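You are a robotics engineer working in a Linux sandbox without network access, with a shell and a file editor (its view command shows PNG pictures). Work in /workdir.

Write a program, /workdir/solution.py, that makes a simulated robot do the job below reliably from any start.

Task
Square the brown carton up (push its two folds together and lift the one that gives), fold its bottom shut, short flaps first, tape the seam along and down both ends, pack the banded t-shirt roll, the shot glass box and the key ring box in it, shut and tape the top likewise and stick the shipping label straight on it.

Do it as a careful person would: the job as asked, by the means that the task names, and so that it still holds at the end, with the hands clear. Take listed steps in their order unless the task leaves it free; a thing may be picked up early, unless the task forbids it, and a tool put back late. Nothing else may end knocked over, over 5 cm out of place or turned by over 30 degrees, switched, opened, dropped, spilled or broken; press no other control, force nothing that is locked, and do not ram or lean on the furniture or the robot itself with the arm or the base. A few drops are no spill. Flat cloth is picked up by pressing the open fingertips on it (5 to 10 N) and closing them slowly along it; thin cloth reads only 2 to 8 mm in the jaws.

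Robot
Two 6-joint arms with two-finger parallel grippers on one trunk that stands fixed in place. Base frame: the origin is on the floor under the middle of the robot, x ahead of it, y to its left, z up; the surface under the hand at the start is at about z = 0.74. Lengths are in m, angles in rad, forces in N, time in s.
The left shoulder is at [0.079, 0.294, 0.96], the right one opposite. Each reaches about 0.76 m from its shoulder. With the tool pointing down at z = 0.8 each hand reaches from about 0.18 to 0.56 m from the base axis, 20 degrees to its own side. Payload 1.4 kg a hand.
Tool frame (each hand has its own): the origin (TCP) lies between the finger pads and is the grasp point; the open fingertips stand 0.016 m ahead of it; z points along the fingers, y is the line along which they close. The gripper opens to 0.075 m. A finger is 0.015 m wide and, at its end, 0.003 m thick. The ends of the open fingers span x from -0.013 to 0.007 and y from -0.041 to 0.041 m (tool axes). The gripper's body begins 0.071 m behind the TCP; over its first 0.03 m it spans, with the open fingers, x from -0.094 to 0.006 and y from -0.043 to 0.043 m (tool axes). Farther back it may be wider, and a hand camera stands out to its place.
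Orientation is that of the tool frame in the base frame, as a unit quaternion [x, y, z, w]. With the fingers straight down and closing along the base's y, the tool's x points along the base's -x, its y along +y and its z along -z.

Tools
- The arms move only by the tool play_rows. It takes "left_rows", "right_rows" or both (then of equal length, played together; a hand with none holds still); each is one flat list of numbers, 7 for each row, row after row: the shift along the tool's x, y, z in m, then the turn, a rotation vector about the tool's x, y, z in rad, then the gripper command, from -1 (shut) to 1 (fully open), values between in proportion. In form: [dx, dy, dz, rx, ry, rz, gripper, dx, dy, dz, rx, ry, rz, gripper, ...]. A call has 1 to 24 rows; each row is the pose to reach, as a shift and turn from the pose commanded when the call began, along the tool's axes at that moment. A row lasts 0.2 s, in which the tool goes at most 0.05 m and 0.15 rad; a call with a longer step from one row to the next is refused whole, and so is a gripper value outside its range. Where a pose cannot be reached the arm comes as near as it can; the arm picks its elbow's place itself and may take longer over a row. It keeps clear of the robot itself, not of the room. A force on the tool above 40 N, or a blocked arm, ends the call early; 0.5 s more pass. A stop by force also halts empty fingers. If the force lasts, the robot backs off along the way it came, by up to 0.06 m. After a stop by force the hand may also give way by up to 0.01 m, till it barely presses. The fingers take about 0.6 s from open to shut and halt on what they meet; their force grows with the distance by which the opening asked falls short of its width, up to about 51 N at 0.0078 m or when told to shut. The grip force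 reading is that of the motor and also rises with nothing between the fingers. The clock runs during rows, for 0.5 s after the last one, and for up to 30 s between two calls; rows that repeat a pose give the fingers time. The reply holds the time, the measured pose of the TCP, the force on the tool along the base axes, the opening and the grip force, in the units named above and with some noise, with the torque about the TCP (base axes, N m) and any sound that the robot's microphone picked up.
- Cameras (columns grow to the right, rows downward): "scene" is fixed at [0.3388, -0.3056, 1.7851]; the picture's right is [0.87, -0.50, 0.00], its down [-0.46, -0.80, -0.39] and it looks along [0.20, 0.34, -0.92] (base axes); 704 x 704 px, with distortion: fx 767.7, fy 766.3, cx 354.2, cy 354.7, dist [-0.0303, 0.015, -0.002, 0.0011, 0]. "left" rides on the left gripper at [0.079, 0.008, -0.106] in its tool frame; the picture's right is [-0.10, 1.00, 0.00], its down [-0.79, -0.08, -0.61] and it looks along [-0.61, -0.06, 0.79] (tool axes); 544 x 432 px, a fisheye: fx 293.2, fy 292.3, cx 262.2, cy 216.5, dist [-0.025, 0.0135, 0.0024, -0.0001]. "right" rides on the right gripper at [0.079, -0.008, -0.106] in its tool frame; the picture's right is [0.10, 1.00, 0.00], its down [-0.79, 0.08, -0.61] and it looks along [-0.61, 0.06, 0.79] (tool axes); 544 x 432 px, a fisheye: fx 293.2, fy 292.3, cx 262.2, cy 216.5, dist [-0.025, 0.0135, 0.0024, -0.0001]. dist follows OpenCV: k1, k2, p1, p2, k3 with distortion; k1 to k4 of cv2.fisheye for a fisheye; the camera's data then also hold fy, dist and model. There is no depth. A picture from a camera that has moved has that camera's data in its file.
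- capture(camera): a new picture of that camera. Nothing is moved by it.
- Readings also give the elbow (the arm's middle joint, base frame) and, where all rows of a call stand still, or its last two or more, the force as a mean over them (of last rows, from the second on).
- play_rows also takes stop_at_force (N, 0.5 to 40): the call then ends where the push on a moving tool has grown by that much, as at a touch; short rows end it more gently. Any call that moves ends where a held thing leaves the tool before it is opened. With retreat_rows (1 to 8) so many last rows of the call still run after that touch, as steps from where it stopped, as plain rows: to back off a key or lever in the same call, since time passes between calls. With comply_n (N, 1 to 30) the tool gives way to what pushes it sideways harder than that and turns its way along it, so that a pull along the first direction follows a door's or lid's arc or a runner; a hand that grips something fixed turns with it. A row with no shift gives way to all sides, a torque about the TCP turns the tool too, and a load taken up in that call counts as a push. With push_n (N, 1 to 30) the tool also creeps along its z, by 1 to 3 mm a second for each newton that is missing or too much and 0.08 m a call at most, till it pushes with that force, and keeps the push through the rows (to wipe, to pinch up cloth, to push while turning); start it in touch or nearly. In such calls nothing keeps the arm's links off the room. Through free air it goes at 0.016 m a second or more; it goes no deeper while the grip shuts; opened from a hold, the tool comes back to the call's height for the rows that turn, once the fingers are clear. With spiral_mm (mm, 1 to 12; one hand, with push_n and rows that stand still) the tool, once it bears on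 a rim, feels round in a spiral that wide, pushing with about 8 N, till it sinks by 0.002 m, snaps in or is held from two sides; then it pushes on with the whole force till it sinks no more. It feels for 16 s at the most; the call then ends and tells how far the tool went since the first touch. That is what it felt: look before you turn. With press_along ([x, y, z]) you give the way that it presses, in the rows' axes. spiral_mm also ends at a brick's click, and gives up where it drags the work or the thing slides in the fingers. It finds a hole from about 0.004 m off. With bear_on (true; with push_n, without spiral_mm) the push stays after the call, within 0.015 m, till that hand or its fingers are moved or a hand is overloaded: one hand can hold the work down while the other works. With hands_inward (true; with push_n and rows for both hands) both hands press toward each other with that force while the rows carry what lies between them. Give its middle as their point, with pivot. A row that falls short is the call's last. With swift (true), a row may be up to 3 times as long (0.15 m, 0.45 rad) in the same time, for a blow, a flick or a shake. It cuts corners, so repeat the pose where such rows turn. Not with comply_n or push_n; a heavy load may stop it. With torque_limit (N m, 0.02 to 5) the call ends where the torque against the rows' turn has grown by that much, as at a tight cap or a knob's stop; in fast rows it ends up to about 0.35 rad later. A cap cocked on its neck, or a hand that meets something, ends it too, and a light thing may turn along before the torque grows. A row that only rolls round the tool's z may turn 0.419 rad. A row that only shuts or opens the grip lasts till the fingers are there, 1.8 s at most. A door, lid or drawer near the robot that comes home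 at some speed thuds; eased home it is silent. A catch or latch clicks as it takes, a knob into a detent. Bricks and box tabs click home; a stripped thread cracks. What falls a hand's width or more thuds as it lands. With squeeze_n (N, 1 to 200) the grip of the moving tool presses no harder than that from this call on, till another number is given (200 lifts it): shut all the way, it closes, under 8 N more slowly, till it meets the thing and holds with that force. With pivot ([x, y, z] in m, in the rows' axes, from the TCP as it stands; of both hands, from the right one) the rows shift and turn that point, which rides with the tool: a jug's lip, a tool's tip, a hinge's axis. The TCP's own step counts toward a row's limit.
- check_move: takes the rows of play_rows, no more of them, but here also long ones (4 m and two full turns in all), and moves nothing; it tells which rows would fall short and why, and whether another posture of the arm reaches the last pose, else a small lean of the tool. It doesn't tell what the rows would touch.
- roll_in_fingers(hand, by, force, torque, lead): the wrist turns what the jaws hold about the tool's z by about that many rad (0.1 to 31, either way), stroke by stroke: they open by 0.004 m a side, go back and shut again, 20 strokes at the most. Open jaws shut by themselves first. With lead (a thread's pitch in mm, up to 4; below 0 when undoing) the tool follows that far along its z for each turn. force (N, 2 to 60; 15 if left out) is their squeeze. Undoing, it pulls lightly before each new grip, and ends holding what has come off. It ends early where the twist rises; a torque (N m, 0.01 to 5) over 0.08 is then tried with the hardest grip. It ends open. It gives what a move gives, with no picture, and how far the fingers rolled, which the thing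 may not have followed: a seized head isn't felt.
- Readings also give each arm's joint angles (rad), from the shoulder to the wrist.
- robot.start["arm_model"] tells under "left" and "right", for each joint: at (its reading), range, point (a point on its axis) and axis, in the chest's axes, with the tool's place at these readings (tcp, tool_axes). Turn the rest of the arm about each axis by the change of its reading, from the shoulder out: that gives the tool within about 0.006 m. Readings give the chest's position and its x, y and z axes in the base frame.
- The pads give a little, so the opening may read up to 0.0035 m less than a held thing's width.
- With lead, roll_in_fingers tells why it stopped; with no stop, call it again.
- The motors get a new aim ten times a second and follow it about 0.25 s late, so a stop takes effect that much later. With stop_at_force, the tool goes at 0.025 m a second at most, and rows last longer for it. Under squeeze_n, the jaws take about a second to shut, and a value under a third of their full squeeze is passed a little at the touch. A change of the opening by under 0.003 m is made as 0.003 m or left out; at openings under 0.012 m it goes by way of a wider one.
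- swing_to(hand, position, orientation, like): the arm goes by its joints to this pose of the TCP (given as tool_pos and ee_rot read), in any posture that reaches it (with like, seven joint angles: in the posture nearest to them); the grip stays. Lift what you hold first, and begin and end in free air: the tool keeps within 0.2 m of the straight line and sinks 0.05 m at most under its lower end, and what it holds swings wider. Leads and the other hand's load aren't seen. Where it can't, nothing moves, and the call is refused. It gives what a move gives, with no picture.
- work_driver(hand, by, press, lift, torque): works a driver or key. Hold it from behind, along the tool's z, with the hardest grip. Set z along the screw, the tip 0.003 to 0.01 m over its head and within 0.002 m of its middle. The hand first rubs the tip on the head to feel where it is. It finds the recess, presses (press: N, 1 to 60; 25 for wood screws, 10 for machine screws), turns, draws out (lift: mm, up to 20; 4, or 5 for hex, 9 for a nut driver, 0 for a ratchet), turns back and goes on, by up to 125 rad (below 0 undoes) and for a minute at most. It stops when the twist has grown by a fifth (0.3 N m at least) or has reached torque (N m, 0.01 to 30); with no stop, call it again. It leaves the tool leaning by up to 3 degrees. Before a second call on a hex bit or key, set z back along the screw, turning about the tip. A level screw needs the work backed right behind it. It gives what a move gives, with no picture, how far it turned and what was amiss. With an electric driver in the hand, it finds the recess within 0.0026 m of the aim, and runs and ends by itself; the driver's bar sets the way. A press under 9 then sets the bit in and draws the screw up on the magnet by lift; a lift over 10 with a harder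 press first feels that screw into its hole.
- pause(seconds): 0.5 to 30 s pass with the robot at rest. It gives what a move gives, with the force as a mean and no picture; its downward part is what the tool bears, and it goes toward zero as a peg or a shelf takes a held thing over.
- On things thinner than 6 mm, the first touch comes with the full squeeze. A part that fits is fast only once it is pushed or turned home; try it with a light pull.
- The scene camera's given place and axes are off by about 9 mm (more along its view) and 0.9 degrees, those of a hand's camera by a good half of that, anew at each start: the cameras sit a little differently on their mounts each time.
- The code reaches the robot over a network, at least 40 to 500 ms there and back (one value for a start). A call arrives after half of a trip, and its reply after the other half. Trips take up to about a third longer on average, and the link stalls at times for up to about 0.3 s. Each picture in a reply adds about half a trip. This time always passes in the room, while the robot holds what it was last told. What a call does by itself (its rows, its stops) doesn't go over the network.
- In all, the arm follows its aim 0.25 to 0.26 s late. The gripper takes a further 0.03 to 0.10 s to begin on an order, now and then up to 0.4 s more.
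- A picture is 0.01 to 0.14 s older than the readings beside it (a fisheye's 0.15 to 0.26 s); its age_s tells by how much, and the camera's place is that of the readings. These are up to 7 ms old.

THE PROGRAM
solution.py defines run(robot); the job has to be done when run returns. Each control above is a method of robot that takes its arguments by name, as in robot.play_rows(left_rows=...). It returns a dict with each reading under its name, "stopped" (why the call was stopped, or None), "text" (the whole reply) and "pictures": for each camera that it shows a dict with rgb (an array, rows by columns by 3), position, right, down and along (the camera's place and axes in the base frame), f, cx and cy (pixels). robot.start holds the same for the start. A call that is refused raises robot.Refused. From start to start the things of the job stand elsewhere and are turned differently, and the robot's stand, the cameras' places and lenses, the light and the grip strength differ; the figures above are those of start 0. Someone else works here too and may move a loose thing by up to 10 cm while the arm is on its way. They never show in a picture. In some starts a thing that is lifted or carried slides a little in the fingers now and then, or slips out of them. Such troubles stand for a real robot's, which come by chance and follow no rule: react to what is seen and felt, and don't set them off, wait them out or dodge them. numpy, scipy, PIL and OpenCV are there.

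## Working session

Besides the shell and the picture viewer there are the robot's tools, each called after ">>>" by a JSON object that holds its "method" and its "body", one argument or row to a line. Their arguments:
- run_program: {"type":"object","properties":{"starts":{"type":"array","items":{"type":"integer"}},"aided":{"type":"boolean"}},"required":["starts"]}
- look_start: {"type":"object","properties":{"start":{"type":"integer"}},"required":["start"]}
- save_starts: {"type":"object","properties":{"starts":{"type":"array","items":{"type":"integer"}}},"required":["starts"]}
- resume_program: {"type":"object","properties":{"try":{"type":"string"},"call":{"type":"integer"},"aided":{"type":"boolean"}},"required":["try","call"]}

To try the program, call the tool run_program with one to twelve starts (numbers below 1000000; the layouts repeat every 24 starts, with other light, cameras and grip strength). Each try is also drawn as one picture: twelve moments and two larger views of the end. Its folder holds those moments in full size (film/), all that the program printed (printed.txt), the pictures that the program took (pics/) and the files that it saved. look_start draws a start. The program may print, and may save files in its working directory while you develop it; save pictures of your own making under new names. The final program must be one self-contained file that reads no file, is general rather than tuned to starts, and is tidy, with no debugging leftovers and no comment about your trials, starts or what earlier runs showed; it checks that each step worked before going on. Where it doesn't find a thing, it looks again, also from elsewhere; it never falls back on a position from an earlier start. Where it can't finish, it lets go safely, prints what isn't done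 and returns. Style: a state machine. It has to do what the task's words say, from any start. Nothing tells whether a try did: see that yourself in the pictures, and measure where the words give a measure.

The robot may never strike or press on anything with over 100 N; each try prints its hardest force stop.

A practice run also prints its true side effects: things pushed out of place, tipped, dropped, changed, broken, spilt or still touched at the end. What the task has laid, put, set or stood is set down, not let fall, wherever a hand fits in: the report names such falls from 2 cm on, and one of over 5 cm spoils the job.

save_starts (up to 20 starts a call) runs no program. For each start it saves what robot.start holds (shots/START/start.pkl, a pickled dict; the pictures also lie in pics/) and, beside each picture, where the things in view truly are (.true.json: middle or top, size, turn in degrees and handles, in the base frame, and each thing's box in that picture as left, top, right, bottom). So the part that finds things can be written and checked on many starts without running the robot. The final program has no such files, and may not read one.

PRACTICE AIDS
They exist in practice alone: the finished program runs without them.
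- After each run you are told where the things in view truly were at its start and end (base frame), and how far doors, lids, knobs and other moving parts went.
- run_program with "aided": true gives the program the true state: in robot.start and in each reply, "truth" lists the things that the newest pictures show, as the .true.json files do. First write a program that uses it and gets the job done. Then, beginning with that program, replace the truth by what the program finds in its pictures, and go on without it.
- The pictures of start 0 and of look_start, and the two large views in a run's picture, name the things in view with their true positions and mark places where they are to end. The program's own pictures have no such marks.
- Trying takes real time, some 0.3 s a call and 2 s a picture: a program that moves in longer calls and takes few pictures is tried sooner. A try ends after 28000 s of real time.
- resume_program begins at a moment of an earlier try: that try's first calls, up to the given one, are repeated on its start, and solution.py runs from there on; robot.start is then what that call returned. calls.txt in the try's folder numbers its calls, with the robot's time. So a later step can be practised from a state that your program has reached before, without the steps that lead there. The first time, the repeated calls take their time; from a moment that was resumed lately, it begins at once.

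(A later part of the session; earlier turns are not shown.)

```bash
cd /workdir; cat src/7_bench.py; cat dev/dryall
```

```text
# ------------------------------------------------------------------------------------------------ looking and handling

Held = namedtuple("Held", "name grip home")
WHOLE_TABLE = grid(np.linspace(0.22, 0.72, 11), np.linspace(-0.42, 0.52, 19), [TABLE + 0.02])
LOOKOUTS = grid((0.32, 0.46, 0.6), (-0.36, -0.18, 0, 0.18, 0.36), [TABLE + 0.02])


def aside_pose(arm, azimuth):
    """A hand drawn in near its shoulder, swung outward by the azimuth."""
    axes = rot(UP, arm.side * azimuth)
    return pose(arm.base + axes @ [0.24, 0, 0.04], axes @ axes_zx([0.3, 0, -1], -X))


def carried(name, grip):
    """The load of a thing that is held by the given grip."""
    back = inv(grip)
    if name == GUN:
        balls = np.column_stack([apply(back, GUN_BALLS[:, :3]), GUN_BALLS[:, 3]])
        return Load(balls, GUN_WEIGHT, apply(back, GUN_MIDDLE), apply(back, ROLLER))
    length, width, height = GOODS[name].size
    centres = apply(back, grid([(width - length) / 2, 0, (length - width) / 2], [0], [height / 2]))
    return Load(np.column_stack([centres, [0.03] * 3]), 1.0, centres[1])


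def jaws_for(name):
    return 0.06 if name == GUN else GOODS[name].size[1] + 0.02


class Bench:
    """What is known of the things on the table, and the ways to find them, take them and put them down."""

    def __init__(self, robot):
        self.rig = Rig(robot)
        self.eyes = Eyes(self.rig)
        self.arms = self.left, self.right = self.rig.arms
        self.carton, self.places, self.clutter, self.view = None, {}, np.zeros(MAP_SHAPE), None

    def room(self, *skip):
        skip += tuple(arm.held.name for arm in self.arms if arm.held)
        boxes = [b for name, T in self.places.items() if name not in skip for b in thing_boxes(name, T)]
        return Room(boxes + (self.carton.boxes() if self.carton and CARTON not in skip else []), self.clutter)

    def travel(self, arm, goal, width=None, margin=0.02):
        arm.travel(goal, self.room(), width, margin)

    def rest(self, arm, azimuth=0):
        if not near(arm.goal, aside_pose(arm, azimuth), 0.02, 8):
            self.travel(arm, aside_pose(arm, azimuth), margin=0.015)

    def swing_out(self, arm, points=WHOLE_TABLE, liked=55, allowed=0.0):
        """Rests an arm where it hides the least of the points from the scene camera."""
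        def cost(azimuth):
            return max(self.eyes.hidden(points, arm, aside_pose(arm, azimuth)), allowed) + 0.0002 * abs(azimuth - liked)

        self.rest(arm, min((a for a in (-15, 0, 20, 40, 55, 70, 85, 100, 115) if a > liked - 20), key=cost))

    def clear_view(self, points, arms, allowed=0.03):
        for arm in arms:
            if self.eyes.hidden(points, arm) > allowed:
                self.swing_out(arm, points, 0, allowed)

    def peer(self, arm, target):
        """A picture of a place from a hand's camera."""
        def eye(turn, pitch, distance):
            way = heading(arm.bearing(target) + turn)
            along = way * cos(pitch) - UP * sin(pitch)
            return [tip(target - distance * along, axes_zx(along, -way - UP) @ rot(Y, 18), CAMERA_IN_TOOL)]

        options = itertools.product((0, -25, 25), (40, 55, 70, 85, 100), (0.25, 0.3, 0.35))
        best = choose(arm, eye, options, replace(self.room(), other_arm=arm.other.shape()), hand_balls(WIDE_OPEN),
                      lambda turn, pitch, distance: 0.002 * (abs(turn) + abs(pitch - 80)))
        self.travel(arm, eye(*best)[0], WIDE_OPEN)
        return self.eyes.hand(arm)

    def views(self, points, arms):
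        """Views of some points: from above, then with the arms swung right out, then from the hands' cameras."""
        if self.eyes.last.outside(points).mean() < 0.5:
            self.clear_view(points, arms)
            yield self.eyes.scene()
            for arm in arms:
                self.swing_out(arm, points)
            yield self.eyes.scene()
        middle = points.mean(0)
        lookouts = LOOKOUTS[np.argsort(np.linalg.norm(LOOKOUTS - middle, axis=1))]
        for arm in sorted(arms, key=lambda arm: -arm.side * middle[1]):
            for spot in (middle, *lookouts[arm.side * lookouts[:, 1] >= 0]):
                with suppress(Trouble):
                    yield self.peer(arm, spot)
            self.rest(arm, 20)

    def search(self, what, finder, points, arms=None):
        for view in self.views(points, self.arms if arms is None else arms):
            found = finder(view)
            if found is not None:
                self.view = view
                return found
        raise Trouble(f"the {what} is not to be seen")

    def find(self, name, arms=None):
        """Finds a loose thing afresh, near where it was last seen."""
        was = self.places[name]
        points = np.vstack([box_points(b, 3) for b in thing_boxes(name, was)])
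        self.places[name] = self.search(name, lambda view: find_thing(view, name, was), points, arms)
        return self.places[name]

    def find_carton(self, arms=None, finder=None):
        guess = self.carton
        points = np.vstack([box_points(b, 3) for b in guess.boxes()])
        self.carton = self.search(CARTON, lambda view: (finder or find_carton)(view, guess), points, arms)
        return self.carton

    def approach(self, name, arm, pose_for, width, arms=None):
        """Brings a hand to the pose that `pose_for` gives for a thing's place, and makes sure that the thing is still there."""
        for _ in range(3):
            place = self.places[name]
            self.travel(arm, pose_for(place), width, 0.015)
            if still_there(self.eyes.hand(arm), name, place) or still_there(self.eyes.scene(), name, place):
                return place
            if near(self.find(name, arms), place, 0.005, 4):
                self.travel(arm, pose_for(place), width, 0.015)
                return place
        raise Trouble(f"the {name} does not stay in its place")

    def pick_up(self, name, arm, grip_for, arms=None):
        """Takes a thing from the table by the grip that `grip_for` gives for its place. Tilted jaws turn it square to themselves."""
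        width, squeeze = (HANDLE_WIDTH, 200) if name == GUN else (GOODS[name].size[1], GOODS[name].squeeze)
        place = self.approach(name, arm, lambda T: backed(T @ grip_for(T), 0.065), jaws_for(name), arms)
        grip = grip_for(place)
        arm.move(place @ grip, step=0.02)
        if arm.at[2, 3] - arm.goal[2, 3] > 0.012 or not 0.86 < arm.grip(0, squeeze) / width < 1.25:
            raise Trouble(f"the {name} is not in the jaws")
        tilt = rot(X, np.degrees(np.arctan(grip[2, 1] / grip[1, 1])))
        square = pose(grip[:3, 3], tilt.T @ grip[:3, :3])
        arm.held, arm.load = Held(name, square, place), carried(name, square)
        arm.move(place @ moved(grip, 0.06 * tilt @ UP), step=0.02)
        if arm.opening < width - 0.008:
            raise Trouble(f"the {name} has slipped out")

    def set_down(self, arm, place):
        name, T = arm.held.name, place @ arm.held.grip
        self.travel(arm, raised(T, 0.05))
        arm.move(raised(T, 0.003), step=0.015)
        arm.load = Load()
        arm.move(raised(T, -0.002), hold=1)
        arm.grip(jaws_for(name))
        arm.held, self.places[name] = None, place
        arm.move(backed(T, 0.065))

    def draw_clear(self, arm):
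        """After a setback: lets go of a flap, and draws the hand off whatever it touches."""
        if arm.held and arm.opening < 0.01:
            name, grip, home = arm.held
            self.places[name], arm.held = level(*(arm.at @ inv(grip))[:2, 3], home[2, 3], yaw_of(home)), None
        arm.move(arm.at, ORIGIN)
        if arm.held:
            ways = [moved(arm.at, [0, arm.side * aside, 0.03]) for aside in (0.02, 0)]
        else:
            arm.load = Load()
            arm.grip(max(arm.opening, 0.035 if arm.pinching else 0.02))
            ways = [raised(backed(arm.at, back), up) for back, up in ((0.045, 0.015), (0.02, 0.035), (0, 0.04), (0.04, 0))]
        ways = [T for T in ways if arm.reach(T) > 0.03]
        if ways:
            arm.move(ways[0], step=0.015)

    def let_go(self):
        """Draws both hands clear and sets down what they hold. Tells whether they are free then."""
        for _ in range(4):
            for arm in self.arms:
                with suppress(Trouble):
                    self.draw_clear(arm)
            for arm in self.arms:
                if arm.held:
                    with suppress(Trouble):
                        self.rest(arm.other)
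                    with suppress(Trouble):
                        self.set_down(arm, arm.held.home)
            if not (self.left.held or self.right.held):
                return True
        return False

    def free_spot(self, name, spots, liked, arm, grips, room):
        """The place for a thing, of the spots (x, y, yaw), that is clear and near the liked one, and where the hand can
        take it by each kind of grip; `grips` lists for each kind the grips that would do."""
        outline = np.vstack([box_points(b, 4) for b in thing_boxes(name, pose())])
        places = np.array([level(x, y, liked[2, 3], yaw) for x, y, yaw in spots])
        points = outline @ np.swapaxes(places[:, :3, :3], 1, 2) + places[:, None, :3, 3]
        clear = np.minimum(room.distances(points).min((1, 2)), points[..., 0].min(1) - TABLE_EDGE + 0.015)
        cost = 12 * np.maximum(0.025 - clear, 0) + 0.06 * self.eyes.last.outside(points).any(1)
        cost += np.linalg.norm(spots[:, :2] - liked[:2, 3], axis=1) + 0.0005 * np.abs(wrapped(spots[:, 2] - yaw_of(liked)))
        best = np.argsort(cost)[:1500]
        best = best[clear[best] > 0.003]
        if not len(best):
            raise Trouble(f"there is no room for the {name}")
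        tool = hand_balls(jaws_for(name))
        eases = np.min([np.max([ease(arm, places[best, None] @ [grip, raised(grip, 0.06), backed(grip, 0.065)], room, tool)
                                for grip in kind], 0) for kind in grips], 0)
        k = np.argmin(cost[best] + 3 * np.maximum(0.2 - eases, 0))
        note("spot", name, spots[best[k]], round(clear[best[k]], 3), round(eases[k], 2))
        return places[best[k]]


#!/bin/bash
cd /workdir; A=("$@"); H=$(( (${#A[@]}+1)/2 ))
timeout 570 dev/dryrun $X ${A[@]:0:$H} > tmp/o1.txt & sleep 1; timeout 570 dev/dryrun $X ${A[@]:$H} > tmp/o2.txt; wait
cat tmp/o1.txt tmp/o2.txt | grep -v "cpu \|== END None" | cut -c1-150 | awk '{k=$1 $2 $3 $4; if($1=="start"){delete seen} if(!(k in seen))print; seen[k]=1}'
```

```bash
cd /workdir; sed -n 1,330p src/8_job.py
```

```text
# ---------------------------------------------------------------------------------------------------- poses for steps

# Joint angles at which a hand's camera sees the table from many sides.
CALIBRATION_POSTURES = np.array([(-0.1, -0.8, 2.3, 0.7, 1.4, -1.3), (1.2, 0.6, 1.6, 1.0, 2.2, -1.2), (1.1, 0.6, 1.8, 0.7, 2.7, -0.7),
                                 (0.7, 0.4, 1.3, 1.0, 2.0, 1.0), (0.6, 0.6, 1.5, 0.8, 1.2, 1.4), (0.1, 0.0, 2.7, -0.6, 0.7, 1.1),
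                                 (0.0, 0.5, 1.8, 1.2, 0.8, 1.5), (-0.5, 0.8, 1.4, 1.3, 0.8, 0.5)])
LATCH_SPOT, TAPE_SPOT, PACK_SPOT = (0.37, 0.06, 73), (0.425, 0.008, 26.5), (0.35, 0.025, 2)
FLATS = [lying(*spot, FLAT_SHEAR) for spot in grid(np.arange(0.42, 0.471, 0.01), np.arange(-0.04, 0.121, 0.02), range(60, 86, 5))]
CARTON_AREA = [box(level(x, y, TABLE, yaw), [-0.11, -0.08, 0], [0.11, 0.08, 0.25]) for x, y, yaw in (LATCH_SPOT, TAPE_SPOT, PACK_SPOT)]
SPADE_JAWS, HOLD_JAWS = 0.05, 0.07

# The way (x, y, z, yaw) of the axis that the carton swings about: up till it hangs, then down as it rolls off its far edge.
SWING_WAY = ((0.43, 0.01, 0.87, 20), (0.42, 0.02, 0.90, 12), (0.39, 0.022, 0.915, 4), (0.385, 0.025, 0.885, 0), (0.355, 0.025, 0.865, 0),
             (0.33, 0.025, 0.828, 0))


def top_grip(height, lean=0, flip=0, tilt=0, along=0.0):
    """The grip on a good from above, across its width, in the good's frame."""
    return pose([along, 0, height], rot(UP, flip) @ rot(X, tilt) @ rot(Y, lean) @ DOWN)


def packing_grips(good):
    return np.array([top_grip(good.grip_height, 7, flip) @ pose([0.008, 0, 0]) for flip in (0, 180)])


def carry_grip(lean):
    """The grip on the gun's handle that reaches it wherever it lies, in the gun's frame."""
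    return pose([0.03, 0, -0.004], axes_zx([sin(lean), 0, -cos(lean)], -X))


def crease_frame(carton):
    """The frame on the table under the crease that the right wall turns about: x to the far end, y to the left fold."""
    crease = apply(carton.frame, [-HALF_LONG + HALF_WIDE * sin(carton.shear), 0, 0])
    return level(crease[0], crease[1], TABLE, yaw_of(carton.frame) - 90)


def pin_pose(C, x, z, lean=22):
    """The shut left fingers at the near edge of the lowest flap."""
    return C @ tip([x, 0.11, z], axes_zx([sin(lean), 0, -cos(lean)], Y))


def spade_pose(C, angle, radius=None, along=-0.07):
    """The right hand's lower finger under the right wall, when that has risen by the angle."""
    radius = radius or max(0.136 - 0.0004 * angle, 0.128)
    place = [along, -radius * cos(angle) - 0.002 * sin(angle), 0.001 + radius * sin(angle)]
    axes = rot(UP, max(-15 - yaw_of(C), 0) * cos(angle / 2) ** 2) @ axes_zx([0, 1.4, -1], -X)
    return C @ tip(place, axes, FINGERTIP - np.sign(axes[2, 1]) * SPADE_JAWS / 2 * Y)


def pinch_pose(flap, along, lean, flip, depth=0.062, askew=0):
    """The pinch on a flap's free edge."""
    return flap @ pose([along, 0, depth], rot(X, askew) @ axes_zy([sin(lean), 0, -cos(lean)], flip * Y))


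def on_flap(carton, k, angle, along, radius=0.058, off=0.004):
    """The place just outside a flap that is folded in by the angle."""
    return apply(carton.flap(k, angle), [along, -off, radius])


def flap_push(carton, k, angle, force):
    """A push that folds a flap, kept steep so that it does not shove the carton away."""
    return force * (0.6 * cos(angle) * carton.hinge(k)[:3, 1] - UP)


def hold_pose(S, place, across, pitch):
    """The open right fingers astride the seam, in the frame S of the carton's top."""
    axes = axes_zx([cos(across) * cos(pitch), sin(across) * cos(pitch), -sin(pitch)], -heading(across))
    return S @ tip(place, axes, FINGERTIP + 0.007 * X)


def label_spot(carton):
    """The frame in which the label is to lie: along the carton's top, a little beside the seam."""
    return raised(carton.frame, HALF_HIGH) @ pose([0, 0.022, 0])


def wiper_pose(S, s, y, z=0.0):
    return S @ tip([s, y, z], axes_zx([-0.1, -0.7, -1], Y))


def nip_pose(L, place, pitch, askew, flip, jaws=0.0):
    """The tip of the lower finger at a place in a label's frame, with the jaws one above the other."""
    return L @ tip(place, rot(Y, pitch) @ axes_zy(heading(askew), flip * UP), FINGERTIP - flip * jaws / 2 * Y)


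# ------------------------------------------------------------------------------------------------------------ taping

class Stroke:
    """One stroke of the tape gun, whose roller finds the carton's top, walls and edges by feel.

    The roller's places are given in the frame S of the carton's top: s along the seam, z above the top, y beside the seam."""

    WAY_IN = ((-0.03, 0.045, 85, 0.11), (-0.075, 0.035, 94, 0.052), (-0.125, 0.027, 94, 0.025, 5), (-0.141, 0, 94, 0.012, 5))
    ROUND_EDGE = ((0, -0.007), (0, -0.002), (0, 0.001), (0, 0.004), (0, 0.007), (0.001, 0.009), (0.002, 0.011), (0.004, 0.012),
                  (0.006, 0.014), (0.009, 0.015), (0.012, 0.016), (0.013, 0.017), (0.013, 0.017))

    def __init__(self, arm, eyes, S):
        self.arm, self.eyes, self.S, self.along = arm, eyes, S, S[:3, 0]
        self.grip, self.seen_grip = raised(arm.held.grip, 0.004), None
        self.sounds, self.top, self.near_wall = arm.rig.sounds, 0.0, None

    def pose(self, s, z, slope, y=0.0, lean=0):
        """The hand's pose with the gun's handle raised by the slope and leaning to +y."""
        x_axis, y_axis = -X * cos(slope) - UP * sin(slope), -X * sin(slope) + UP * cos(slope)
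        axes = rot(X, -lean) @ np.column_stack([x_axis, y_axis, np.cross(x_axis, y_axis)])
        return self.S @ tip([s, y, self.top + z], axes, ROLLER) @ self.grip

    def move(self, places, push=None, **pace):
        self.arm.move([self.pose(*place) for place in places], push, **pace)

    def roller(self):
        s, _, z = apply(inv(self.S) @ self.arm.at @ inv(self.grip), ROLLER)
        return s, z - self.top

    def check_grip(self):
        """Allows for what the gun has slid in the fingers. Part of what the first look shows is the camera's own error."""
        seen = gun_grip(self.eyes.hand(self.arm), self.arm.at)
        if self.seen_grip is None:
            slid = np.linalg.norm(apply(self.grip @ inv(seen), ROLLER) - ROLLER)
            self.grip = blend(self.grip, seen, 1 - 0.007 / max(slid, 0.0155))
        else:
            self.grip = self.grip @ inv(self.seen_grip) @ seen
        self.seen_grip = seen

    def expect(self, rips, on_top=False):
        """Makes sure that tape has been heard to come off the roll, and has not snapped."""
        note("roller", 1000 * np.array(self.roller()), self.sounds.count("rip"))
        if on_top and abs(self.roller()[1] - ROLLER_RADIUS) > 0.014:
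            raise Trouble("the roller does not run on the carton")
        if "snap" in self.sounds or self.sounds.count("rip") < rips:
            raise Trouble("the tape does not take hold")

    def up_near_end(self):
        self.check_grip()
        self.move([self.WAY_IN[1], (-0.075, 0.006, 94, 0.052)], [ORIGIN, -4 * UP], step=0.006, hold=2)
        self.top = self.roller()[1] - ROLLER_RADIUS
        note("top", self.top)
        # The hanging gun strains the wrist. So the way down ends with a small rise and the push with a lean, which let friction bear a part.
        beside_wall = [(-0.141, z, 94, -0.004, 5) for z in (-0.044, -0.044, -0.04, -0.036)]
        self.move([*self.WAY_IN[1:], *beside_wall], ORIGIN, step=0.02)
        self.check_grip()
        self.sounds.clear()
        push = 4 * self.along
        self.move([(-0.11, -0.036, 94, -0.004, 5)] * 5, [push] * 3 + [push + lean * self.S[:3, 1] for lean in (0.6, 1.2)], step=0.006, hold=1)
        check("wall", self.S)
        self.expect(0)
        wall = self.near_wall = self.roller()[0]
        for higher in (0, 0.006):
            edge = [(wall + s, z + higher, 94, 0, 5) for s, z in self.ROUND_EDGE]
            self.move([*edge, (wall + 0.021, ROLLER_RADIUS, 95, 0, 4)], [push + 0.5 * UP, *[2.5 * self.along] * (len(edge) - 1), -5.5 * UP], step=0.006)
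            note("  edge", 1000 * (self.roller() - np.array([wall, 0])))
            if self.roller()[1] > 0.005:
                break
        else:
            raise Trouble("the roller does not get over the edge")
        self.move([(wall + 0.055, ROLLER_RADIUS, 98)], step=0.008)
        check("top", self.S)
        self.expect(3, on_top=True)

    def along_seam(self):
        self.check_grip()
        self.move([(0.0, ROLLER_RADIUS, 90), (0.06, ROLLER_RADIUS + 0.005, 50)], step=0.01, turn=3.5)
        check("mid", self.S)
        self.expect(6, on_top=True)

    def down_far_end(self):
        self.check_grip()
        self.move([(self.near_wall + 0.195, ROLLER_RADIUS + 0.007, 42)], step=0.01, turn=3.5)
        z = self.roller()[1]
        for s in self.near_wall + np.arange(0.2, 0.28, 0.005):
            self.move([(s, z, 42)])
            if self.roller()[1] < z - 0.005:
                break
        note("far edge", s - self.near_wall)
        self.move([(self.roller()[0], z - 0.025, 42)], -5 * self.along, step=0.005)
        wall, laid = self.roller()[0], self.sounds.count("rip")
        self.move([(wall, z - 0.012, 42)], step=0.005)
        self.move([(wall, z - 0.03, 42), (wall, z - 0.054, 42)], -5 * self.along - 1.5 * UP, step=0.006)
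        check("down", self.S)
        self.expect(laid + 1)
        z = self.roller()[1]
        self.move([(wall + 0.01, z, 45), (wall + 0.045, z + 0.01, 55), (wall + 0.035, 0.05, 60)], ORIGIN, step=0.012)
        note("sounds", Counter(self.sounds))

    def withdraw(self):
        """After a setback: takes the gun off the wall or top that it is at, and up above the carton."""
        s, z = self.roller()
        if self.arm.opening < HANDLE_WIDTH / 2:
            return
        if s < -0.09:
            self.move([(-0.141, min(z, 0), 94, 0.012, 5), *self.WAY_IN[::-1]], ORIGIN, step=0.02)
        else:
            off = moved(self.arm.at, max(0.15 - s, 0) * (z < 0 < s - 0.09) * self.along)
            self.arm.move([off, raised(off, 0.05 - z)], ORIGIN, step=0.015)


# --------------------------------------------------------------------------------------------------------------- job

class Job(Bench):
    """The state machine. Each state looks at how things stand, does one step, checks it and names the next state."""

    TRIES = 5
    STEPS = ("square the carton up", "fold and tape the bottom", "pack the goods", "fold and tape the top",
             "put the tape gun back", "stick the label on")
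    AFTER_SETBACK = {"prise": "place_flat", "square_up": "place_flat", "stand_up": "place_flat", "fold_short": "open_long", "latch": "open_long",
                     "open_long": "close", "shut_long": "close", "tape": "fetch_gun", "check_tape": "close"}

    def __init__(self, robot):
        super().__init__(robot)
        self.state, self.steps_done, self.setbacks = "calibrate", 0, Counter()
        self.gun_home = self.gun_stand = self.opening_area = None
        self.to_park, self.to_pack = list(GOODS), list(GOODS)

    @property
    def task(self):
        return self.state, self.steps_done, len(self.to_park), len(self.to_pack)

    def run(self):
        while self.state:
            try:
                self.step()
            except Trouble as trouble:
                print(f"{self.state}: {trouble}")
                self.setbacks[self.task] += 1
                if not self.let_go() or self.setbacks[self.task] >= self.TRIES:
                    print("Not done: " + "; ".join(self.STEPS[self.steps_done:]))
                    return
                self.state = self.AFTER_SETBACK.get(self.state, self.state)

    def step(self):
        self.state = getattr(self, self.state)()

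    def calibrate(self):
        """Works out how far the arms and cameras are off, from how the hands' cameras see the things on the table."""
        for arm in self.arms:
            self.swing_out(arm)
        scene, hand_views = self.eyes.scene(), []
        places = {name: T for name in LOOKS if (T := find_thing(scene, name)) is not None}
        if flat := find_flat(scene):
            places[CARTON] = level(*flat.frame[:3, 3], yaw_of(flat.frame))
        for arm in self.arms:
            for T in Links(arm.side).forward(CALIBRATION_POSTURES)[0]:
                self.travel(arm, T, 0.0, 0.015)
                arm.move(T, hold=1)
                view = self.eyes.hand(arm)
                hand_views.append((arm.side, arm.read, view))
            self.swing_out(arm)
        marks, after = landmarks(scene, places), self.eyes.scene()
        unmoved = [(middle, look) for middle, look in marks if look.likeness(after, look.points + middle * [1, 1, 0]) > 0.85]
        if len(unmoved) < max(len(marks) - 2, 5):
            raise Trouble("the things have moved meanwhile")
        self.eyes.calibration = calibrated(scene, unmoved, hand_views)
        for arm in self.arms:
            arm.adopt(self.eyes.calibration.links[arm.side])
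        return "survey"

    def survey(self):
        """Finds all things, maps the clutter, and picks the places for opening the carton and for the tape gun."""
        for arm in self.arms:
            self.swing_out(arm)
        table, view = WHOLE_TABLE, self.eyes.scene()
        carton, places = find_flat(view) or self.search(CARTON, find_flat, table[np.abs(table[:, 1] - 0.05) < 0.2]), {}
        for name in LOOKS:
            places[name] = find_thing(view, name)
            if places[name] is None:
                side = 1 if name == GUN or (name in GOODS and GOODS[name].hand == "left") else -1
                places[name] = self.search(name, lambda other: find_thing(other, name), table[side * table[:, 1] > 0])
        self.carton, self.places, self.gun_home = carton, places, places[GUN]
        corners = ((self.left, 0.55, 0.44), (self.left, 0.3, 0.36), (self.right, 0.3, -0.36))
        self.clutter = clutter_map([view, *(self.peer(arm, np.array([x, y, TABLE])) for arm, x, y in corners)], self.room().boxes)
        grips = [[TAPE_GRIP], [carry_grip(lean) for lean in (15, 25, 35)]]
        spots = grid(np.arange(0.34, 0.59, 0.015), np.arange(0.15, 0.37, 0.015), np.arange(50, 101, 10))
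        self.gun_stand = self.free_spot(GUN, spots, level(0.47, 0.26, GUN_HEIGHT, 70), self.left, grips, Room(CARTON_AREA, self.clutter))
        flat = max(FLATS, key=lambda flat: self.opening_room(flat, self.room(CARTON, *GOODS)))
        self.opening_area = [flat.boxes()[0], box(crease_frame(flat), [-0.09, -0.27, 0], [0.05, 0, 0.02])]
        return "park"

    def packing_ease(self, name, room):
        """The room that a hand has for taking a good, where it now lies, the way that packing needs."""
        poses = [[T, raised(T, 0.07)] for T in self.find(name) @ packing_grips(GOODS[name])]
        return ease(getattr(self, GOODS[name].hand), poses, room, hand_balls(jaws_for(name))).max()

    def put_aside(self, name, room):
        """Moves a good, by whatever grip reaches it, to a free spot from where it can be packed."""
        good = GOODS[name]
        arm = getattr(self, good.hand)

        def awkwardness(lean, flip, tilt, along):
            """After each miss this counts for less, and room for more."""
            return (0.004 * abs(lean) + 0.012 * abs(tilt) + 4 * abs(along)) / (1 + self.setbacks[self.task])

        def grip_for(place):
            def poses(*option):
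                return [backed(place @ top_grip(good.grip_height, *option), back) for back in (0, 0.065)]

            options = itertools.product(range(-50, 51, 10), (0, 180), (0, -10, 10, -18, 18, -26, 26), (0, -0.022, 0.022))
            return top_grip(good.grip_height, *choose(arm, poses, options, self.room(name), hand_balls(jaws_for(name)), awkwardness))

        self.pick_up(name, arm, grip_for)
        spots = grid(np.arange(0.24, 0.62, 0.02), arm.side * np.arange(0.18, 0.6, 0.02), np.arange(-180, 180, 15))
        liked = level(0.27, arm.side * 0.32, TABLE, 0 if arm.held.grip[0, 0] < 0 else 180)
        self.set_down(arm, self.free_spot(name, spots, liked, arm, [[arm.held.grip], packing_grips(good)], room))

    def park(self):
        """Moves the next good out of the area that the carton and the gun need."""
        if not self.to_park:
            return "place_flat"
        name = self.to_park[0]
        room = Room(self.room(name).boxes + CARTON_AREA + self.opening_area + thing_boxes(GUN, self.gun_stand), self.clutter)
        if self.packing_ease(name, room) < 0.15 or room.distances(box_points(thing_boxes(name, self.places[name])[0], 4)).min() < 0.025:
            self.put_aside(name, room)
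        self.to_park.pop(0)
        return "park"

    def opening_room(self, flat, room):
        """How much room the hands and the walls have if the flat carton is opened where it is (1 for a comfortable amount)."""
        C = crease_frame(flat)
        pins = [pin_pose(C, -0.139, 0.025, 33), pin_pose(C, -0.12, -0.012)]
        spades = [spade_pose(C, 0, 0.172), spade_pose(C, 5, 0.18), spade_pose(C, 5, 0.175, -0.03), spade_pose(C, 140, along=-0.03)]
        hand = room.clearances(self.right, self.right.solve(spades)[0], hand_balls(SPADE_JAWS))[:, 1 + len(STAND):].min()
        walls = np.vstack([box_points(flat.boxes()[0], 8), apply(C, grid(np.linspace(-0.125, 0.125, 8), [0.26], [0.05]))])
        return min(self.left.reach(pins).min() / 0.2, self.right.reach(spades).min() / 0.2, hand / 0.02 + 0.5, room.distances(walls).min() / 0.025)

    def slide_flat(self, goal):
        """One stroke of two pressing fingertips that takes the flat carton toward a goal, by 50 degrees at most."""
        yaw = yaw_of(self.carton.frame)
        turn = wrapped(yaw_of(goal) - yaw)
        stroke = turn / np.ceil(max(abs(turn), 1) / 50)
        start, end = level(*self.carton.frame[:2, 3], TABLE, yaw), level(*goal[:2, 3], TABLE, yaw + stroke)
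        room, outline = self.room(CARTON), grid(np.linspace(-0.18, 0.18, 9), np.linspace(-0.125, 0.125, 7), [0.005])
```

```bash
cd /workdir; sed -n 331,800p src/8_job.py
```

```text
        def way_by(dx, dy, late):
            middle = level(*(start[:2, 3] + end[:2, 3]) / 2 + [dx, dy], TABLE, yaw + late * stroke)
            last = end if stroke == turn else moved(end, [dx, dy, 0])
            return [blend(A, B, t) for A, B in ((start, middle), (middle, last)) for t in (0.34, 0.67, 1)]

        def cost(option):
            points = np.array([apply(T, outline) for T in way_by(*option)])
            clear = np.minimum(room.distances(points).min((1, 2)), points[..., 0].min(1) - 0.165)
            return np.hypot(*option[:2]) + 0.02 * abs(option[2] - 0.5) + 5 * np.maximum(0.012 - clear, 0).sum()

        way = way_by(*min(itertools.product((0, -0.02, 0.02, 0.04), np.arange(-0.06, 0.061, 0.02), (0.5, 0.1, 0.9)), key=cost))

        def finger_way(arm):
            def poses(lean, swing):
                outward = arm.side * heading(90 - yaw - stroke / 2 + swing)
                spot = outward / np.abs(outward[:2] / [0.15, 0.1]).max()
                return [tip(apply(T, spot), axes_zx([sin(lean), -0.25 * arm.side, -cos(lean)], -X)) for T in (start, *way)]

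            options = grid(range(-10, 41, 5), range(-30, 31, 10))
            return poses(*choose(arm, poses, options, room, hand_balls(0), lambda lean, swing: 0.004 * (abs(lean) + abs(swing))))

        fingers = {arm: finger_way(arm) for arm in self.arms}
        for arm, poses in fingers.items():
            self.travel(arm, raised(poses[0], 0.045), 0.0)
        self.rig.go({arm: [raised(poses[0], 0.006)] * 2 for arm, poses in fingers.items()}, step=0.008, hold=1,
                    push=dict.fromkeys(self.arms, [ORIGIN, -5 * UP]))
        fingers = {arm: np.array([moved(T, (arm.at - poses[0])[:3, 3]) for T in poses]) for arm, poses in fingers.items()}
        self.rig.go({arm: poses[1:] for arm, poses in fingers.items()}, step=0.012, hold=1,
                    push={arm: 2 * unit(np.diff(poses[:, :3, 3], axis=0) + 1e-6) - 5 * UP for arm, poses in fingers.items()})
        for _ in range(2):
            lags = {arm: (poses[-1] - arm.at)[:3, 3] * [1, 1, 0] for arm, poses in fingers.items()}
            note("lags", [(1000 * lag).round() for lag in lags.values()])
            self.rig.go({arm: moved(arm.goal, np.clip(lag, -0.012, 0.012)) for arm, lag in lags.items()}, step=0.006)
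        self.rig.go({arm: [arm.at, raised(arm.at, 0.045)] for arm in self.arms}, step=0.02, push=dict.fromkeys(self.arms, ORIGIN))
        self.carton = lying(*way[-1][:2, 3], yaw_of(way[-1]), FLAT_SHEAR)

    def place_flat(self):
        """Slides the flat carton to where it can be opened, with its bottom end toward the robot."""
        for _ in range(8):
            carton = self.find_carton()
            if carton.standing:
                return "fetch_gun"
            if carton.shear < 78:
                return "square_up" if carton.shear > 15 else "stand_up"
            now, *rooms = np.minimum([self.opening_room(flat, self.room(CARTON)) for flat in (carton, *FLATS)], 1.3)
            note("opening room", now, max(rooms))
            if now > min(max(rooms) - 0.35, 0.8) and 53 < yaw_of(carton.frame) < 92:
                return "prise"
            self.slide_flat(FLATS[np.argmax([room - np.dot(apart(flat.frame, carton.frame), (1, 0.003)) for flat, room in zip(FLATS, rooms)])].frame)
        raise Trouble("the flat carton does not follow the fingers")

    def prise(self):
        """Pins the lowest flap by the ledge that juts out, then pushes the right fold toward the left one and lifts it."""
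        left, right, C = self.left, self.right, crease_frame(self.carton)
        feel = {left: pin_pose(C, -0.139, 0), right: spade_pose(C, 0, 0.172)}
        for arm, jaws in zip(self.arms, (0.0, SPADE_JAWS)):
            self.travel(arm, raised(feel[arm], 0.025), jaws, 0.015)
        self.rig.go({arm: raised(T, -0.007) for arm, T in feel.items()}, step=0.003, hold=1)
        floor = {arm: arm.at[2, 3] - T[2, 3] for arm, T in feel.items()}
        hover = {left: raised(feel[left], floor[left] + 0.004), right: raised(feel[right], floor[right] + 0.002)}
        self.rig.go(hover, step=0.005)
        for arm, T in hover.items():
            arm.settle(T, 2)
        left.move(moved(left.goal, 0.018 * C[:3, 0]), step=0.003)
        note("slid", left.at[2, 3] - feel[left][2, 3] - floor[left])
        ledge = moved(left.goal, 0.003 * C[:3, 0] - 0.005 * UP)
        left.move([ledge, ledge], [ORIGIN, 3 * C[:3, 0] - 12 * UP], step=0.003, hold=1)
        note("ledge", left.at[2, 3] - feel[left][2, 3] - floor[left], list(floor.values()), apply(inv(C) @ left.at, FINGERTIP))
        if left.at[2, 3] - feel[left][2, 3] - floor[left] > 0.0048:
            raise Trouble("the fingers have missed the ledge")

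        def spade(angle):
            return raised(spade_pose(C, angle), (floor[right] + 0.001) * cos(angle))

        right.move(spade(0), step=0.004)
        right.move([spade(a) for a in range(2, 25, 2)])
        note("lag", right.at[:3, 3] - right.goal[:3, 3])
        if right.goal[2, 3] - right.at[2, 3] < 0.007:
            raise Trouble("the fold rises without the walls opening")
        right.move([spade(a) for a in range(26, 47, 2)], hold=2)
        check("up")
        right.move([spade(a) for a in range(40, 4, -5)] + [spade_pose(C, 5, 0.18)], step=0.02)
        self.unpin()
        self.carton = lying(*apply(C, [0.005, HALF_LONG - HALF_WIDE * sin(77), 0])[:2], yaw_of(C) + 90, 77.0)
        check("prised")
        return "square_up"

    def unpin(self):
        self.left.move([self.left.at, raised(backed(self.left.at, 0.03), 0.005)], ORIGIN, step=0.01)

    def square_up(self):
        """Pins the lowest flap further in and takes the walls well past square, from where they spring back to it."""
        left, right, C = self.left, self.right, crease_frame(self.carton)
        risen = np.clip(82 - self.carton.shear, 3, 50)

        def spade(angle, radius=None):
            return spade_pose(C, angle, radius, -0.03)

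        self.travel(left, pin_pose(C, -0.139, 0.025, 33), 0.0, 0.015)
        self.travel(right, spade(risen, 0.177), SPADE_JAWS, 0.015)
        pin = pin_pose(C, -0.111, 0, 33)
        left.move([pin_pose(C, -0.135, 0.013, 33), raised(pin, 0.013), pin, pin], [ORIGIN] * 3 + [-15 * UP], step=0.005, hold=1)
        note("pin", left.at[2, 3] - pin[2, 3])
        right.move(spade(risen), step=0.01)
        right.move([spade(a) for a in np.linspace(risen, 140, 30)], hold=4)
        check("over")
        right.move([spade(a) for a in range(135, 54, -10)] + [spade(45, 0.16)])
        self.unpin()
        self.carton = lying(*apply(C, [0, HALF_LONG, 0])[:2], yaw_of(C) + 90, 4.0)
        if abs(self.find_carton().shear) > 15:
            raise Trouble("the carton has not stayed square")
        return "stand_up"

    def stand_up(self):
        """Takes the tube by its upper bottom flap and stands it up, bottom upward."""
        right, carton = self.right, self.carton
        goal = carton.at(level(*LATCH_SPOT[:2], TABLE + 0.125, LATCH_SPOT[2]))

        def way(along, lean, flip, askew):
            poses = []
            for t, lift in ((0, 0), (0, 0.06), (0.25, 0.075), (0.5, 0.075), (0.75, 0.06), (1, 0.03), (1, 0)):
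                flap = carton.at(raised(blend(carton.frame, goal.frame, t), lift)).flap(3, 0)
                poses.append(pinch_pose(flap, along, lean, flip, 0.054, askew + t * (5 - askew)))
            return [backed(poses[0], 0.055), *poses, backed(poses[-1], 0.05)]

        options = itertools.product(np.arange(-0.025, 0.051, 0.0125), range(20, 51, 5), (1, -1), (10, 14, 18, 22))
        best = choose(right, way, options, self.room(CARTON), hand_balls(0.02),
                      lambda along, lean, flip, askew: 2 * abs(along) + 0.002 * lean + 0.012 * askew)
        note("stand", best)
        before, grip, *lifted, down, after = way(*best)
        self.rest(self.left)
        self.travel(right, before, 0.06, 0.015)
        right.move(grip, step=0.015)
        if right.grip(0) < 0.0012:
            raise Trouble("the flap is not in the jaws")
        right.move(lifted, step=0.025, turn=5)
        right.move(down, step=0.01, hold=1)
        right.grip(0.04)
        right.move(after)
        self.carton = goal
        if not self.find_carton().standing:
            raise Trouble("the carton does not stand")
        self.steps_done = 1
        return "fetch_gun"

    def move_gun(self, goal):
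        """Carries the gun to a place, with a change of grip on the way if no one grip suits both ends."""
        left, room, grips = self.left, self.room(GUN), [carry_grip(lean) for lean in range(0, 61, 5)]

        def eases(place):
            poses = [[T, backed(T, 0.065), raised(T, 0.06)] for T in place @ grips]
            return np.minimum(ease(left, poses, room, hand_balls(0.03)), 0.35) - 0.002 * np.arange(len(grips))

        for _ in range(4):
            place, stop = self.find(GUN), goal
            if near(place, goal, 0.02, 8):
                return
            here, there = eases(place), eases(goal)
            if np.minimum(here, there).max() < min(0.2, here.max() - 0.05, there.max() - 0.05):
                spots = grid(np.arange(0.42, 0.6, 0.015), np.arange(0.2, 0.37, 0.015), np.arange(0, 71, 10))
                stop = self.free_spot(GUN, spots, blend(place, goal, 0.5), left, [[grips[np.argmax(end)]] for end in (here, there)], room)
            self.pick_up(GUN, left, lambda T: grips[np.argmax(np.minimum(eases(T), eases(stop)))])
            self.set_down(left, stop)
        raise Trouble("the tape gun does not get to its place")

    def fetch_gun(self):
        """Lays the tape gun where the left hand can take it the way that taping needs."""
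        self.move_gun(self.gun_stand)
        return "close"

    def close(self):
        """Looks how far the flaps at the upper end are folded."""
        short = min(self.find_carton().flaps[k] for k in SHORT_FLAPS)
        return "fold_short" if short < 40 else "latch" if short < 75 else "shut_long"

    def open_long(self):
        """After a setback: bends the long flaps back out if they lean into the short flaps' way."""
        flaps = self.find_carton().flaps
        for k in LONG_FLAPS:
            if flaps[k] > 4 and min(flaps[i] for i in SHORT_FLAPS) < 75:
                angle = -20 - 0.4 * flaps[k]
                self.fold(max(self.arms, key=lambda arm: len(self.pinches(arm, k, LATCH_SPOT, angle))), k, LATCH_SPOT, angle)
        return "close"

    def at_spot(self, spot, distance=0.016, angle=4.5):
        return near(self.carton.frame, level(spot[0], spot[1], self.carton.frame[2, 3], spot[2]), distance, angle)

    def slid_to(self, spot):
        return self.carton if self.at_spot(spot) else self.carton.at(level(spot[0], spot[1], self.carton.frame[2, 3], spot[2]))

    def pinches(self, arm, k, spot, angle=None):
        """The pinches (along, lean, flip) on a flap that a hand can reach: now, with the carton at a spot, and bent to the angle.
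        A long flap that is to be bent inward is taken by its end."""
        if k in LONG_FLAPS and (angle or 0) > 0:
            options = grid([-0.093], range(54, 71, 4), [1])
        else:
            options = grid(np.linspace(-1, 1, 5) * (0.08 if k in LONG_FLAPS else 0.03), range(-50, 51, 10), (1, -1))
        there = self.slid_to(spot)
        poses = np.array([[pinch_pose(flap, *option) for flap in (self.carton.flap(k), there.flap(k), there.flap(k, angle))] for option in options])
        return options[(arm.reach(np.hstack([poses[:, :2], poses[:, :2] @ pose(-0.045 * UP)])).min(1) > 0.08) & (arm.reach(poses[:, 2]) > 0.02)]

    def fold(self, arm, k, spot, angle=None):
        """Pinches a flap, slides the carton by it to a spot, and breaks its crease by bending it to the angle.
        If that flap is out of reach, the carton is first fetched by another."""
        if not len(self.pinches(arm, k, spot, angle)) and not self.at_spot(LATCH_SPOT):
            others = [(len(self.pinches(hand, i, LATCH_SPOT)), hand, i) for hand in self.arms for i in range(4) if self.carton.flaps[i] < 50]
            count, hand, i = max(others, key=lambda other: other[0], default=(0, arm, k))
            if count:
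                self.fold(hand, i, LATCH_SPOT)
        here, there, options = self.carton, self.slid_to(spot), self.pinches(arm, k, spot, angle)
        if not len(options):
            raise Trouble(f"the {arm.name} hand cannot reach the flap")
        now = here.flaps[k]
        last = now if angle is None else angle

        def poses(*option):
            first, *later = (pinch_pose(flap, *option) for flap in (here.flap(k), there.flap(k), there.flap(k, last)))
            return [backed(first, 0.045), first, *later]

        room = Room(self.room(CARTON).boxes + there.boxes(k), self.clutter)
        grip = choose(arm, lambda *o: poses(*o)[2:], options, room, hand_balls(0.004), lambda along, lean, flip: 0.001 * abs(lean) + 0.5 * abs(along))
        note("fold", arm.name, k, grip)
        self.rest(arm.other)
        self.travel(arm, poses(*grip)[0], 0.05, 0.015)
        arm.move(poses(*grip)[1], step=0.02)
        if arm.grip(0) < 0.0012:
            raise Trouble("the flap is not in the jaws")
        if there is not here:
            way = [raised(pinch_pose(here.at(blend(here.frame, there.frame, t)).flap(k), *grip), 0.004) for t in (0.25, 0.5, 0.75, 1)]
            arm.move(way, step=0.02, turn=4.5)
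            arm.settle(way[-1])
            self.carton = there
        if angle is not None:
            arm.move([pinch_pose(there.flap(k, a), *grip) for a in np.linspace(now, angle, 9)[1:]], hold=2)
            blocked = not arm.pinching
            last = now if blocked else max(now, angle / 2) if angle > 0 else angle / 4
            arm.move([pinch_pose(there.flap(k, a), *grip) for a in np.linspace(angle, last, 4)[1:]])
            if blocked:
                raise Trouble("the flap does not give")
        arm.grip(0.04)
        arm.move(backed(pinch_pose(there.flap(k, last), *grip), 0.05))
        self.carton = there.folded(k, last)
        self.find_carton()

    def fold_short(self):
        """Breaks the creases of the short flaps and sweeps both in past square, so that they stay half shut."""
        for k in SHORT_FLAPS:
            if self.carton.flaps[k] < 15:
                self.fold(self.left, k, LATCH_SPOT, 50)
        if not self.at_spot(LATCH_SPOT):
            self.fold(self.right, 3, LATCH_SPOT)
        carton = self.carton

        def fingers(arm, angles):
            s, k = arm.side, 0 if arm is self.left else 2
            axes = [rot(X, -7.5 - 2.5 * s) @ axes_zx([-s * sin(22 - 0.07 * a), 0, -cos(22 - 0.07 * a)], Y) for a in angles]
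            return [tip(on_flap(carton, k, a, 0.025 * s), carton.frame[:3, :3] @ R) for a, R in zip(angles, axes)]

        for arm in self.arms:
            self.travel(arm, fingers(arm, [5])[0], 0.0, 0.012)
        self.rig.go({arm: fingers(arm, range(10, 106, 5)) for arm in self.arms}, hold=2)
        check("swept")
        self.rig.go({arm: [*fingers(arm, range(95, 34, -10)), raised(*fingers(arm, [35]), 0.04)] for arm in self.arms})
        self.carton = carton.folded(0, 53).folded(2, 53)
        if min(self.find_carton().flaps[k] for k in SHORT_FLAPS) < 40:
            raise Trouble("a short flap has sprung back")
        return "latch"

    def latch(self):
        """Holds both short flaps down with the left fingers while the first long flap is folded over their edges."""
        left, right, carton, F = self.left, self.right, self.carton, self.carton.frame

        def skid(x, y, height, pitch):
            """The fingertips on one short flap; at the flattest pitch the hand's body bears on the other."""
            return F @ tip([x, y, 0.047 + height], axes_zx([-cos(pitch), 0, -sin(pitch)], UP), FINGERTIP - 0.013 * X)

        def end_pinch(lean):
            """The pinch on the long flap's near end: the flatter it is, the better the hand clears the other long flap."""
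            bends = [pinch_pose(carton.flap(1, angle), 0.085, -lean, -1) for angle in np.linspace(carton.flaps[1], 72, 12)]
            return [raised(backed(bends[0], 0.01), 0.035), *bends, backed(bends[-1], 0.045)]

        def finger(angle):
            return tip(on_flap(carton, 1, angle, -0.04), F[:3, :3] @ axes_zx([-0.5, -0.6, -1], Y))

        lean = max((lean for lean in range(66, 77) if right.reach(end_pinch(lean)).min() > 0.08), default=66)
        note("lean", lean)
        before, grip, *bent, after = end_pinch(lean)
        self.rest(right)
        self.travel(left, skid(-0.074, -0.008, 0.062, 59), 0.0, 0.012)
        left.load = Load(point=np.array([-0.05, 0, -0.025]))
        way = ((-0.073, -0.008, 0.042, 59), (-0.06, -0.008, 0.027, 59), (-0.058, -0.012, 0.015, 53), (-0.058, -0.028, 0.008, 47), (-0.058, -0.028, -0.008, 47))
        left.move([skid(*place) for place in way], [-force * UP for force in (0, 2, 3, 4, 5)], step=0.008)
        if left.miss > 0.025:
            raise Trouble("the fingers do not get down on the short flaps")
        self.carton = carton.folded(0, 90).folded(2, 90)
        check("skid")
        self.travel(right, before, 0.05, 0.012)
        right.move(grip, step=0.02)
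        if right.grip(0) < 0.0012:
            raise Trouble("the flap is not in the jaws")
        right.move(bent, hold=2)
        if not right.pinching:
            right.move(bent[::-2] + [grip])
            raise Trouble("the flap does not give")
        self.carton = self.carton.folded(1, 70)
        check("bent")
        left.move(raised(left.goal, 0.083), ORIGIN, step=0.02)
        left.load = Load()
        self.travel(left, raised(finger(70), 0.025), 0.0, 0.012)
        left.move([finger(72)] * 2, [ORIGIN, flap_push(carton, 1, 72, 5)], step=0.008)
        check("finger")
        right.grip(0.016)
        right.move(after, step=0.02)
        left.move([finger(80), finger(90)], [flap_push(carton, 1, 80, 6), -7 * UP], step=0.008, hold=2)
        check("pressed")
        left.move([*(finger(a) for a in (80, 60, 40, 25)), raised(finger(25), 0.03)], ORIGIN)
        self.carton = self.carton.folded(1, 40).folded(0, 86).folded(2, 86)
        if min(self.find_carton().flaps[k] for k in SHORT_FLAPS) < 75:
            raise Trouble("a short flap has not stayed under the long one")
        return "shut_long"

    def shut_long(self):
        """Folds both long flaps down and holds them with the right fingers astride the seam."""
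        self.find(GUN)
        stuck_down = min(self.find_carton().flaps) > 80
        if not stuck_down and not self.at_spot(TAPE_SPOT):
            self.fold(self.right, 3, TAPE_SPOT)
        if self.carton.flaps[3] < (30 if self.to_pack else 22):
            self.fold(self.right, 3, TAPE_SPOT, 77 if self.to_pack else 65)
        left, right, carton, F = self.left, self.right, self.carton, self.carton.frame

        def finger(angle):
            return tip(on_flap(carton, 1, angle, 0.055, 0.06), F[:3, :3] @ axes_zx([0.4, -0.9, -1], Y))

        def fork(angle):
            return hold_pose(F, apply(inv(F), on_flap(carton, 3, angle, 0.067, 0.056)) + heading(145) * HOLD_JAWS / 2, 55, 42)

        self.rest(right)
        self.travel(left, moved(finger(carton.flaps[1] - 15), 0.01 * F[:3, 1]), 0.0, 0.015)
        self.travel(right, raised(fork(carton.flaps[3] - 10), 0.04), HOLD_JAWS, 0.015)
        right.move(fork(carton.flaps[3] - 10), step=0.02)
        steps = (((38, 0), (30, 0)), ((50, 2), (40, 1.5)), ((60, 3), (46, 2.5)), ((75, 4.5), (46, 2.5)), ((90, 7), (46, 2.5)),
                 ((90, 7), (60, 3.5)), ((90, 7), (75, 4.5)), ((90, 7), (90, 7)))[-1 if stuck_down else 0:]
        self.rig.go({left: [finger(a) for (a, _), _ in steps], right: [fork(a) for _, (a, _) in steps]}, step=0.006,
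                    push={left: [flap_push(carton, 1, *step) for step, _ in steps], right: [flap_push(carton, 3, *step) for _, step in steps]})
        check("shut")
        self.rig.go({}, push={left: ORIGIN, right: -14 * UP})
        left.move(raised(finger(85), 0.05))
        self.carton = replace(carton, shear=0.0, flaps=(90.0,) * 4)
        S = raised(self.find_carton([left], find_held_shut).frame, HALF_HIGH)
        _, beside, above = apply(inv(S) @ right.at, FINGERTIP + grid([0.007], [-HOLD_JAWS / 2, HOLD_JAWS / 2], [0])).T
        note("held", beside, above)
        if above.max() > 0.008 or min(beside.max(), -beside.min()) < 0.006:
            raise Trouble("the fingers do not hold both long flaps down")
        return "tape"

    def tape(self):
        """Lays one strip up the near end, along the seam and down the far end, while the right hand holds the carton."""
        left, right, S = self.left, self.right, raised(self.carton.frame, HALF_HIGH)
        self.pick_up(GUN, left, lambda place: TAPE_GRIP, [left])
        stroke, hold = Stroke(left, self.eyes, S), hold_pose(S, [-0.055, -0.005, 0], 45, 55)
        self.travel(left, stroke.pose(*Stroke.WAY_IN[0]))
        try:
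            stroke.up_near_end()
            right.move([right.goal, raised(right.goal, 0.03)], ORIGIN, step=0.02)
            self.travel(right, hold_pose(S, [-0.07, -0.10, 0.03], 55, 45), margin=0.012)
            stroke.along_seam()
            self.travel(right, raised(hold, 0.025), margin=0.012)
            right.move([hold, hold], [ORIGIN, -14 * UP], step=0.008)
            stroke.down_far_end()
        except Trouble:
            stroke.withdraw()
            raise
        right.move([right.goal, raised(right.goal, 0.04)], ORIGIN, step=0.02)
        return "stow_gun"

    def stow_gun(self):
        """Lays the gun down again, or picks it up from where it has fallen."""
        if self.left.held:
            self.set_down(self.left, self.gun_stand)
        else:
            self.move_gun(self.gun_stand)
        return "check_tape"

    def check_tape(self):
        carton = self.find_carton()
        note("taped", seam_taped(self.view, carton))
        if min(carton.flaps) < 80 or seam_taped(self.view, carton) < 0.85:
            raise Trouble("the tape does not cover the seam")
        self.steps_done += 1
        return "turn_over" if self.to_pack else "return_gun"

    def turn_over(self):
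        """Lifts the carton between two fingertips, low on its long walls, so that its own weight swings it upright."""
        if max(self.find_carton(finder=find_half_shut).flaps) < 45:
            return "pack"
        F = self.carton.frame
        first = (*apply(F, [0.014 + 0.005 * self.setbacks[self.task], 0, -0.038]), yaw_of(F))

        def fingers(arm, stop, out=0.0):
            axes = rot(UP, -0.35 * stop[3] * (arm is self.right)) @ axes_zx([0.23, -0.82 * arm.side, -0.52], -X)
            return level(*stop) @ tip([0, arm.side * (HALF_WIDE + out), 0], axes, FINGERTIP + 0.007 * X)

        def carry(stops, **pace):
            self.rig.go({arm: [fingers(arm, stop) for stop in stops] for arm in self.arms}, **pace,
                        push={arm: [0.5 * UP - 12 * arm.side * heading(stop[3] + 90) for stop in stops] for arm in self.arms})

        for arm in self.arms:
            self.travel(arm, fingers(arm, first, 0.03), 0.0)
        self.rig.go({arm: fingers(arm, first) for arm in self.arms}, step=0.01)
        carry([first], hold=2)
        carry(SWING_WAY[:3], step=0.005, hold=10)
        check("hanging")
        carry(SWING_WAY[3:], step=0.008)
        self.rig.go({}, push=dict.fromkeys(self.arms, ORIGIN))
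        self.rig.go({arm: fingers(arm, SWING_WAY[-1], 0.03) for arm in self.arms}, step=0.015)
        self.carton = self.carton.reversed().at(level(*PACK_SPOT[:2], TABLE + HALF_HIGH, PACK_SPOT[2]))
        if max(self.find_carton(finder=find_half_shut).flaps) > 45:
            raise Trouble("the carton has not come over")
        return "pack"

    def in_carton(self, name):
        """Whether a good left the hand between the carton's walls, and is not seen anywhere else."""
        def within(T):
            return T is None or (np.abs(apply(inv(self.carton.frame), T[:3, 3])[:2]) < [HALF_LONG + 0.015, HALF_WIDE + 0.015]).all()

        return within(self.places[name]) and within(find_thing(self.view, name))

    def pack(self):
        """Lays the roll along the right wall and stacks the two boxes along the left one."""
        if not self.to_pack:
            self.steps_done = 3
            return "close"
        name = self.to_pack[0]
        good = GOODS[name]
        arm = getattr(self, good.hand)
        self.find_carton()
        if self.in_carton(name):
            del self.places[self.to_pack.pop(0)]
            return "pack"
        if not self.at_spot(PACK_SPOT, 0.025, 14):
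            self.fold(self.right, 3, PACK_SPOT)
        if self.packing_ease(name, self.room(name)) < 0.04:
            self.put_aside(name, self.room(name))
        inside = level(*self.carton.frame[:2, 3], TABLE + 2 * BOARD, yaw_of(self.carton.frame))

        def grip_for(place):
            return max(packing_grips(good), key=lambda grip: arm.reach([place @ grip, raised(place @ grip, 0.07)]).min())

        self.rest(arm.other)
        self.pick_up(name, arm, grip_for)
        low = sum(other.size[2] for n, other in GOODS.items() if n not in self.to_pack and other.hand == good.hand) + good.grip_height + 0.003
        stops = ((0, 0, 0.225, -10, 15), (-0.02, 0.5, 0.13, 5, good.lean), (-0.02, 0.7, 0.09, 9, good.lean),
                 (-0.007, 0.85, 0.06, 8, good.lean), (-0.01, 1, 0, 7, good.lean))

        def way_in(steeper):
            return [inside @ pose([x, -arm.side * share * good.side, max(z, low)], rot(X, -arm.side * lean) @ rot(Y, pitch - steeper * (z > 0)) @ DOWN)
                    for x, share, z, pitch, lean in stops]

        way = way_in(*choose(arm, way_in, grid((0, 4, 8)), self.room(CARTON), hand_balls(0), lambda steeper: 0.02 * steeper))
        self.travel(arm, way[0], margin=0.015)
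        try:
            arm.move(way[1:4], step=0.015)
            arm.move(way[4], step=0.01, hold=1)
            note("low", arm.at[:3, 3] - way[4][:3, 3])
            if arm.at[2, 3] - way[4][2, 3] > 0.02:
                raise Trouble(f"the {name} does not get down into the carton")
            arm.load = Load()
            arm.grip(arm.opening + 0.012)
            arm.held, self.places[name] = None, inside
```

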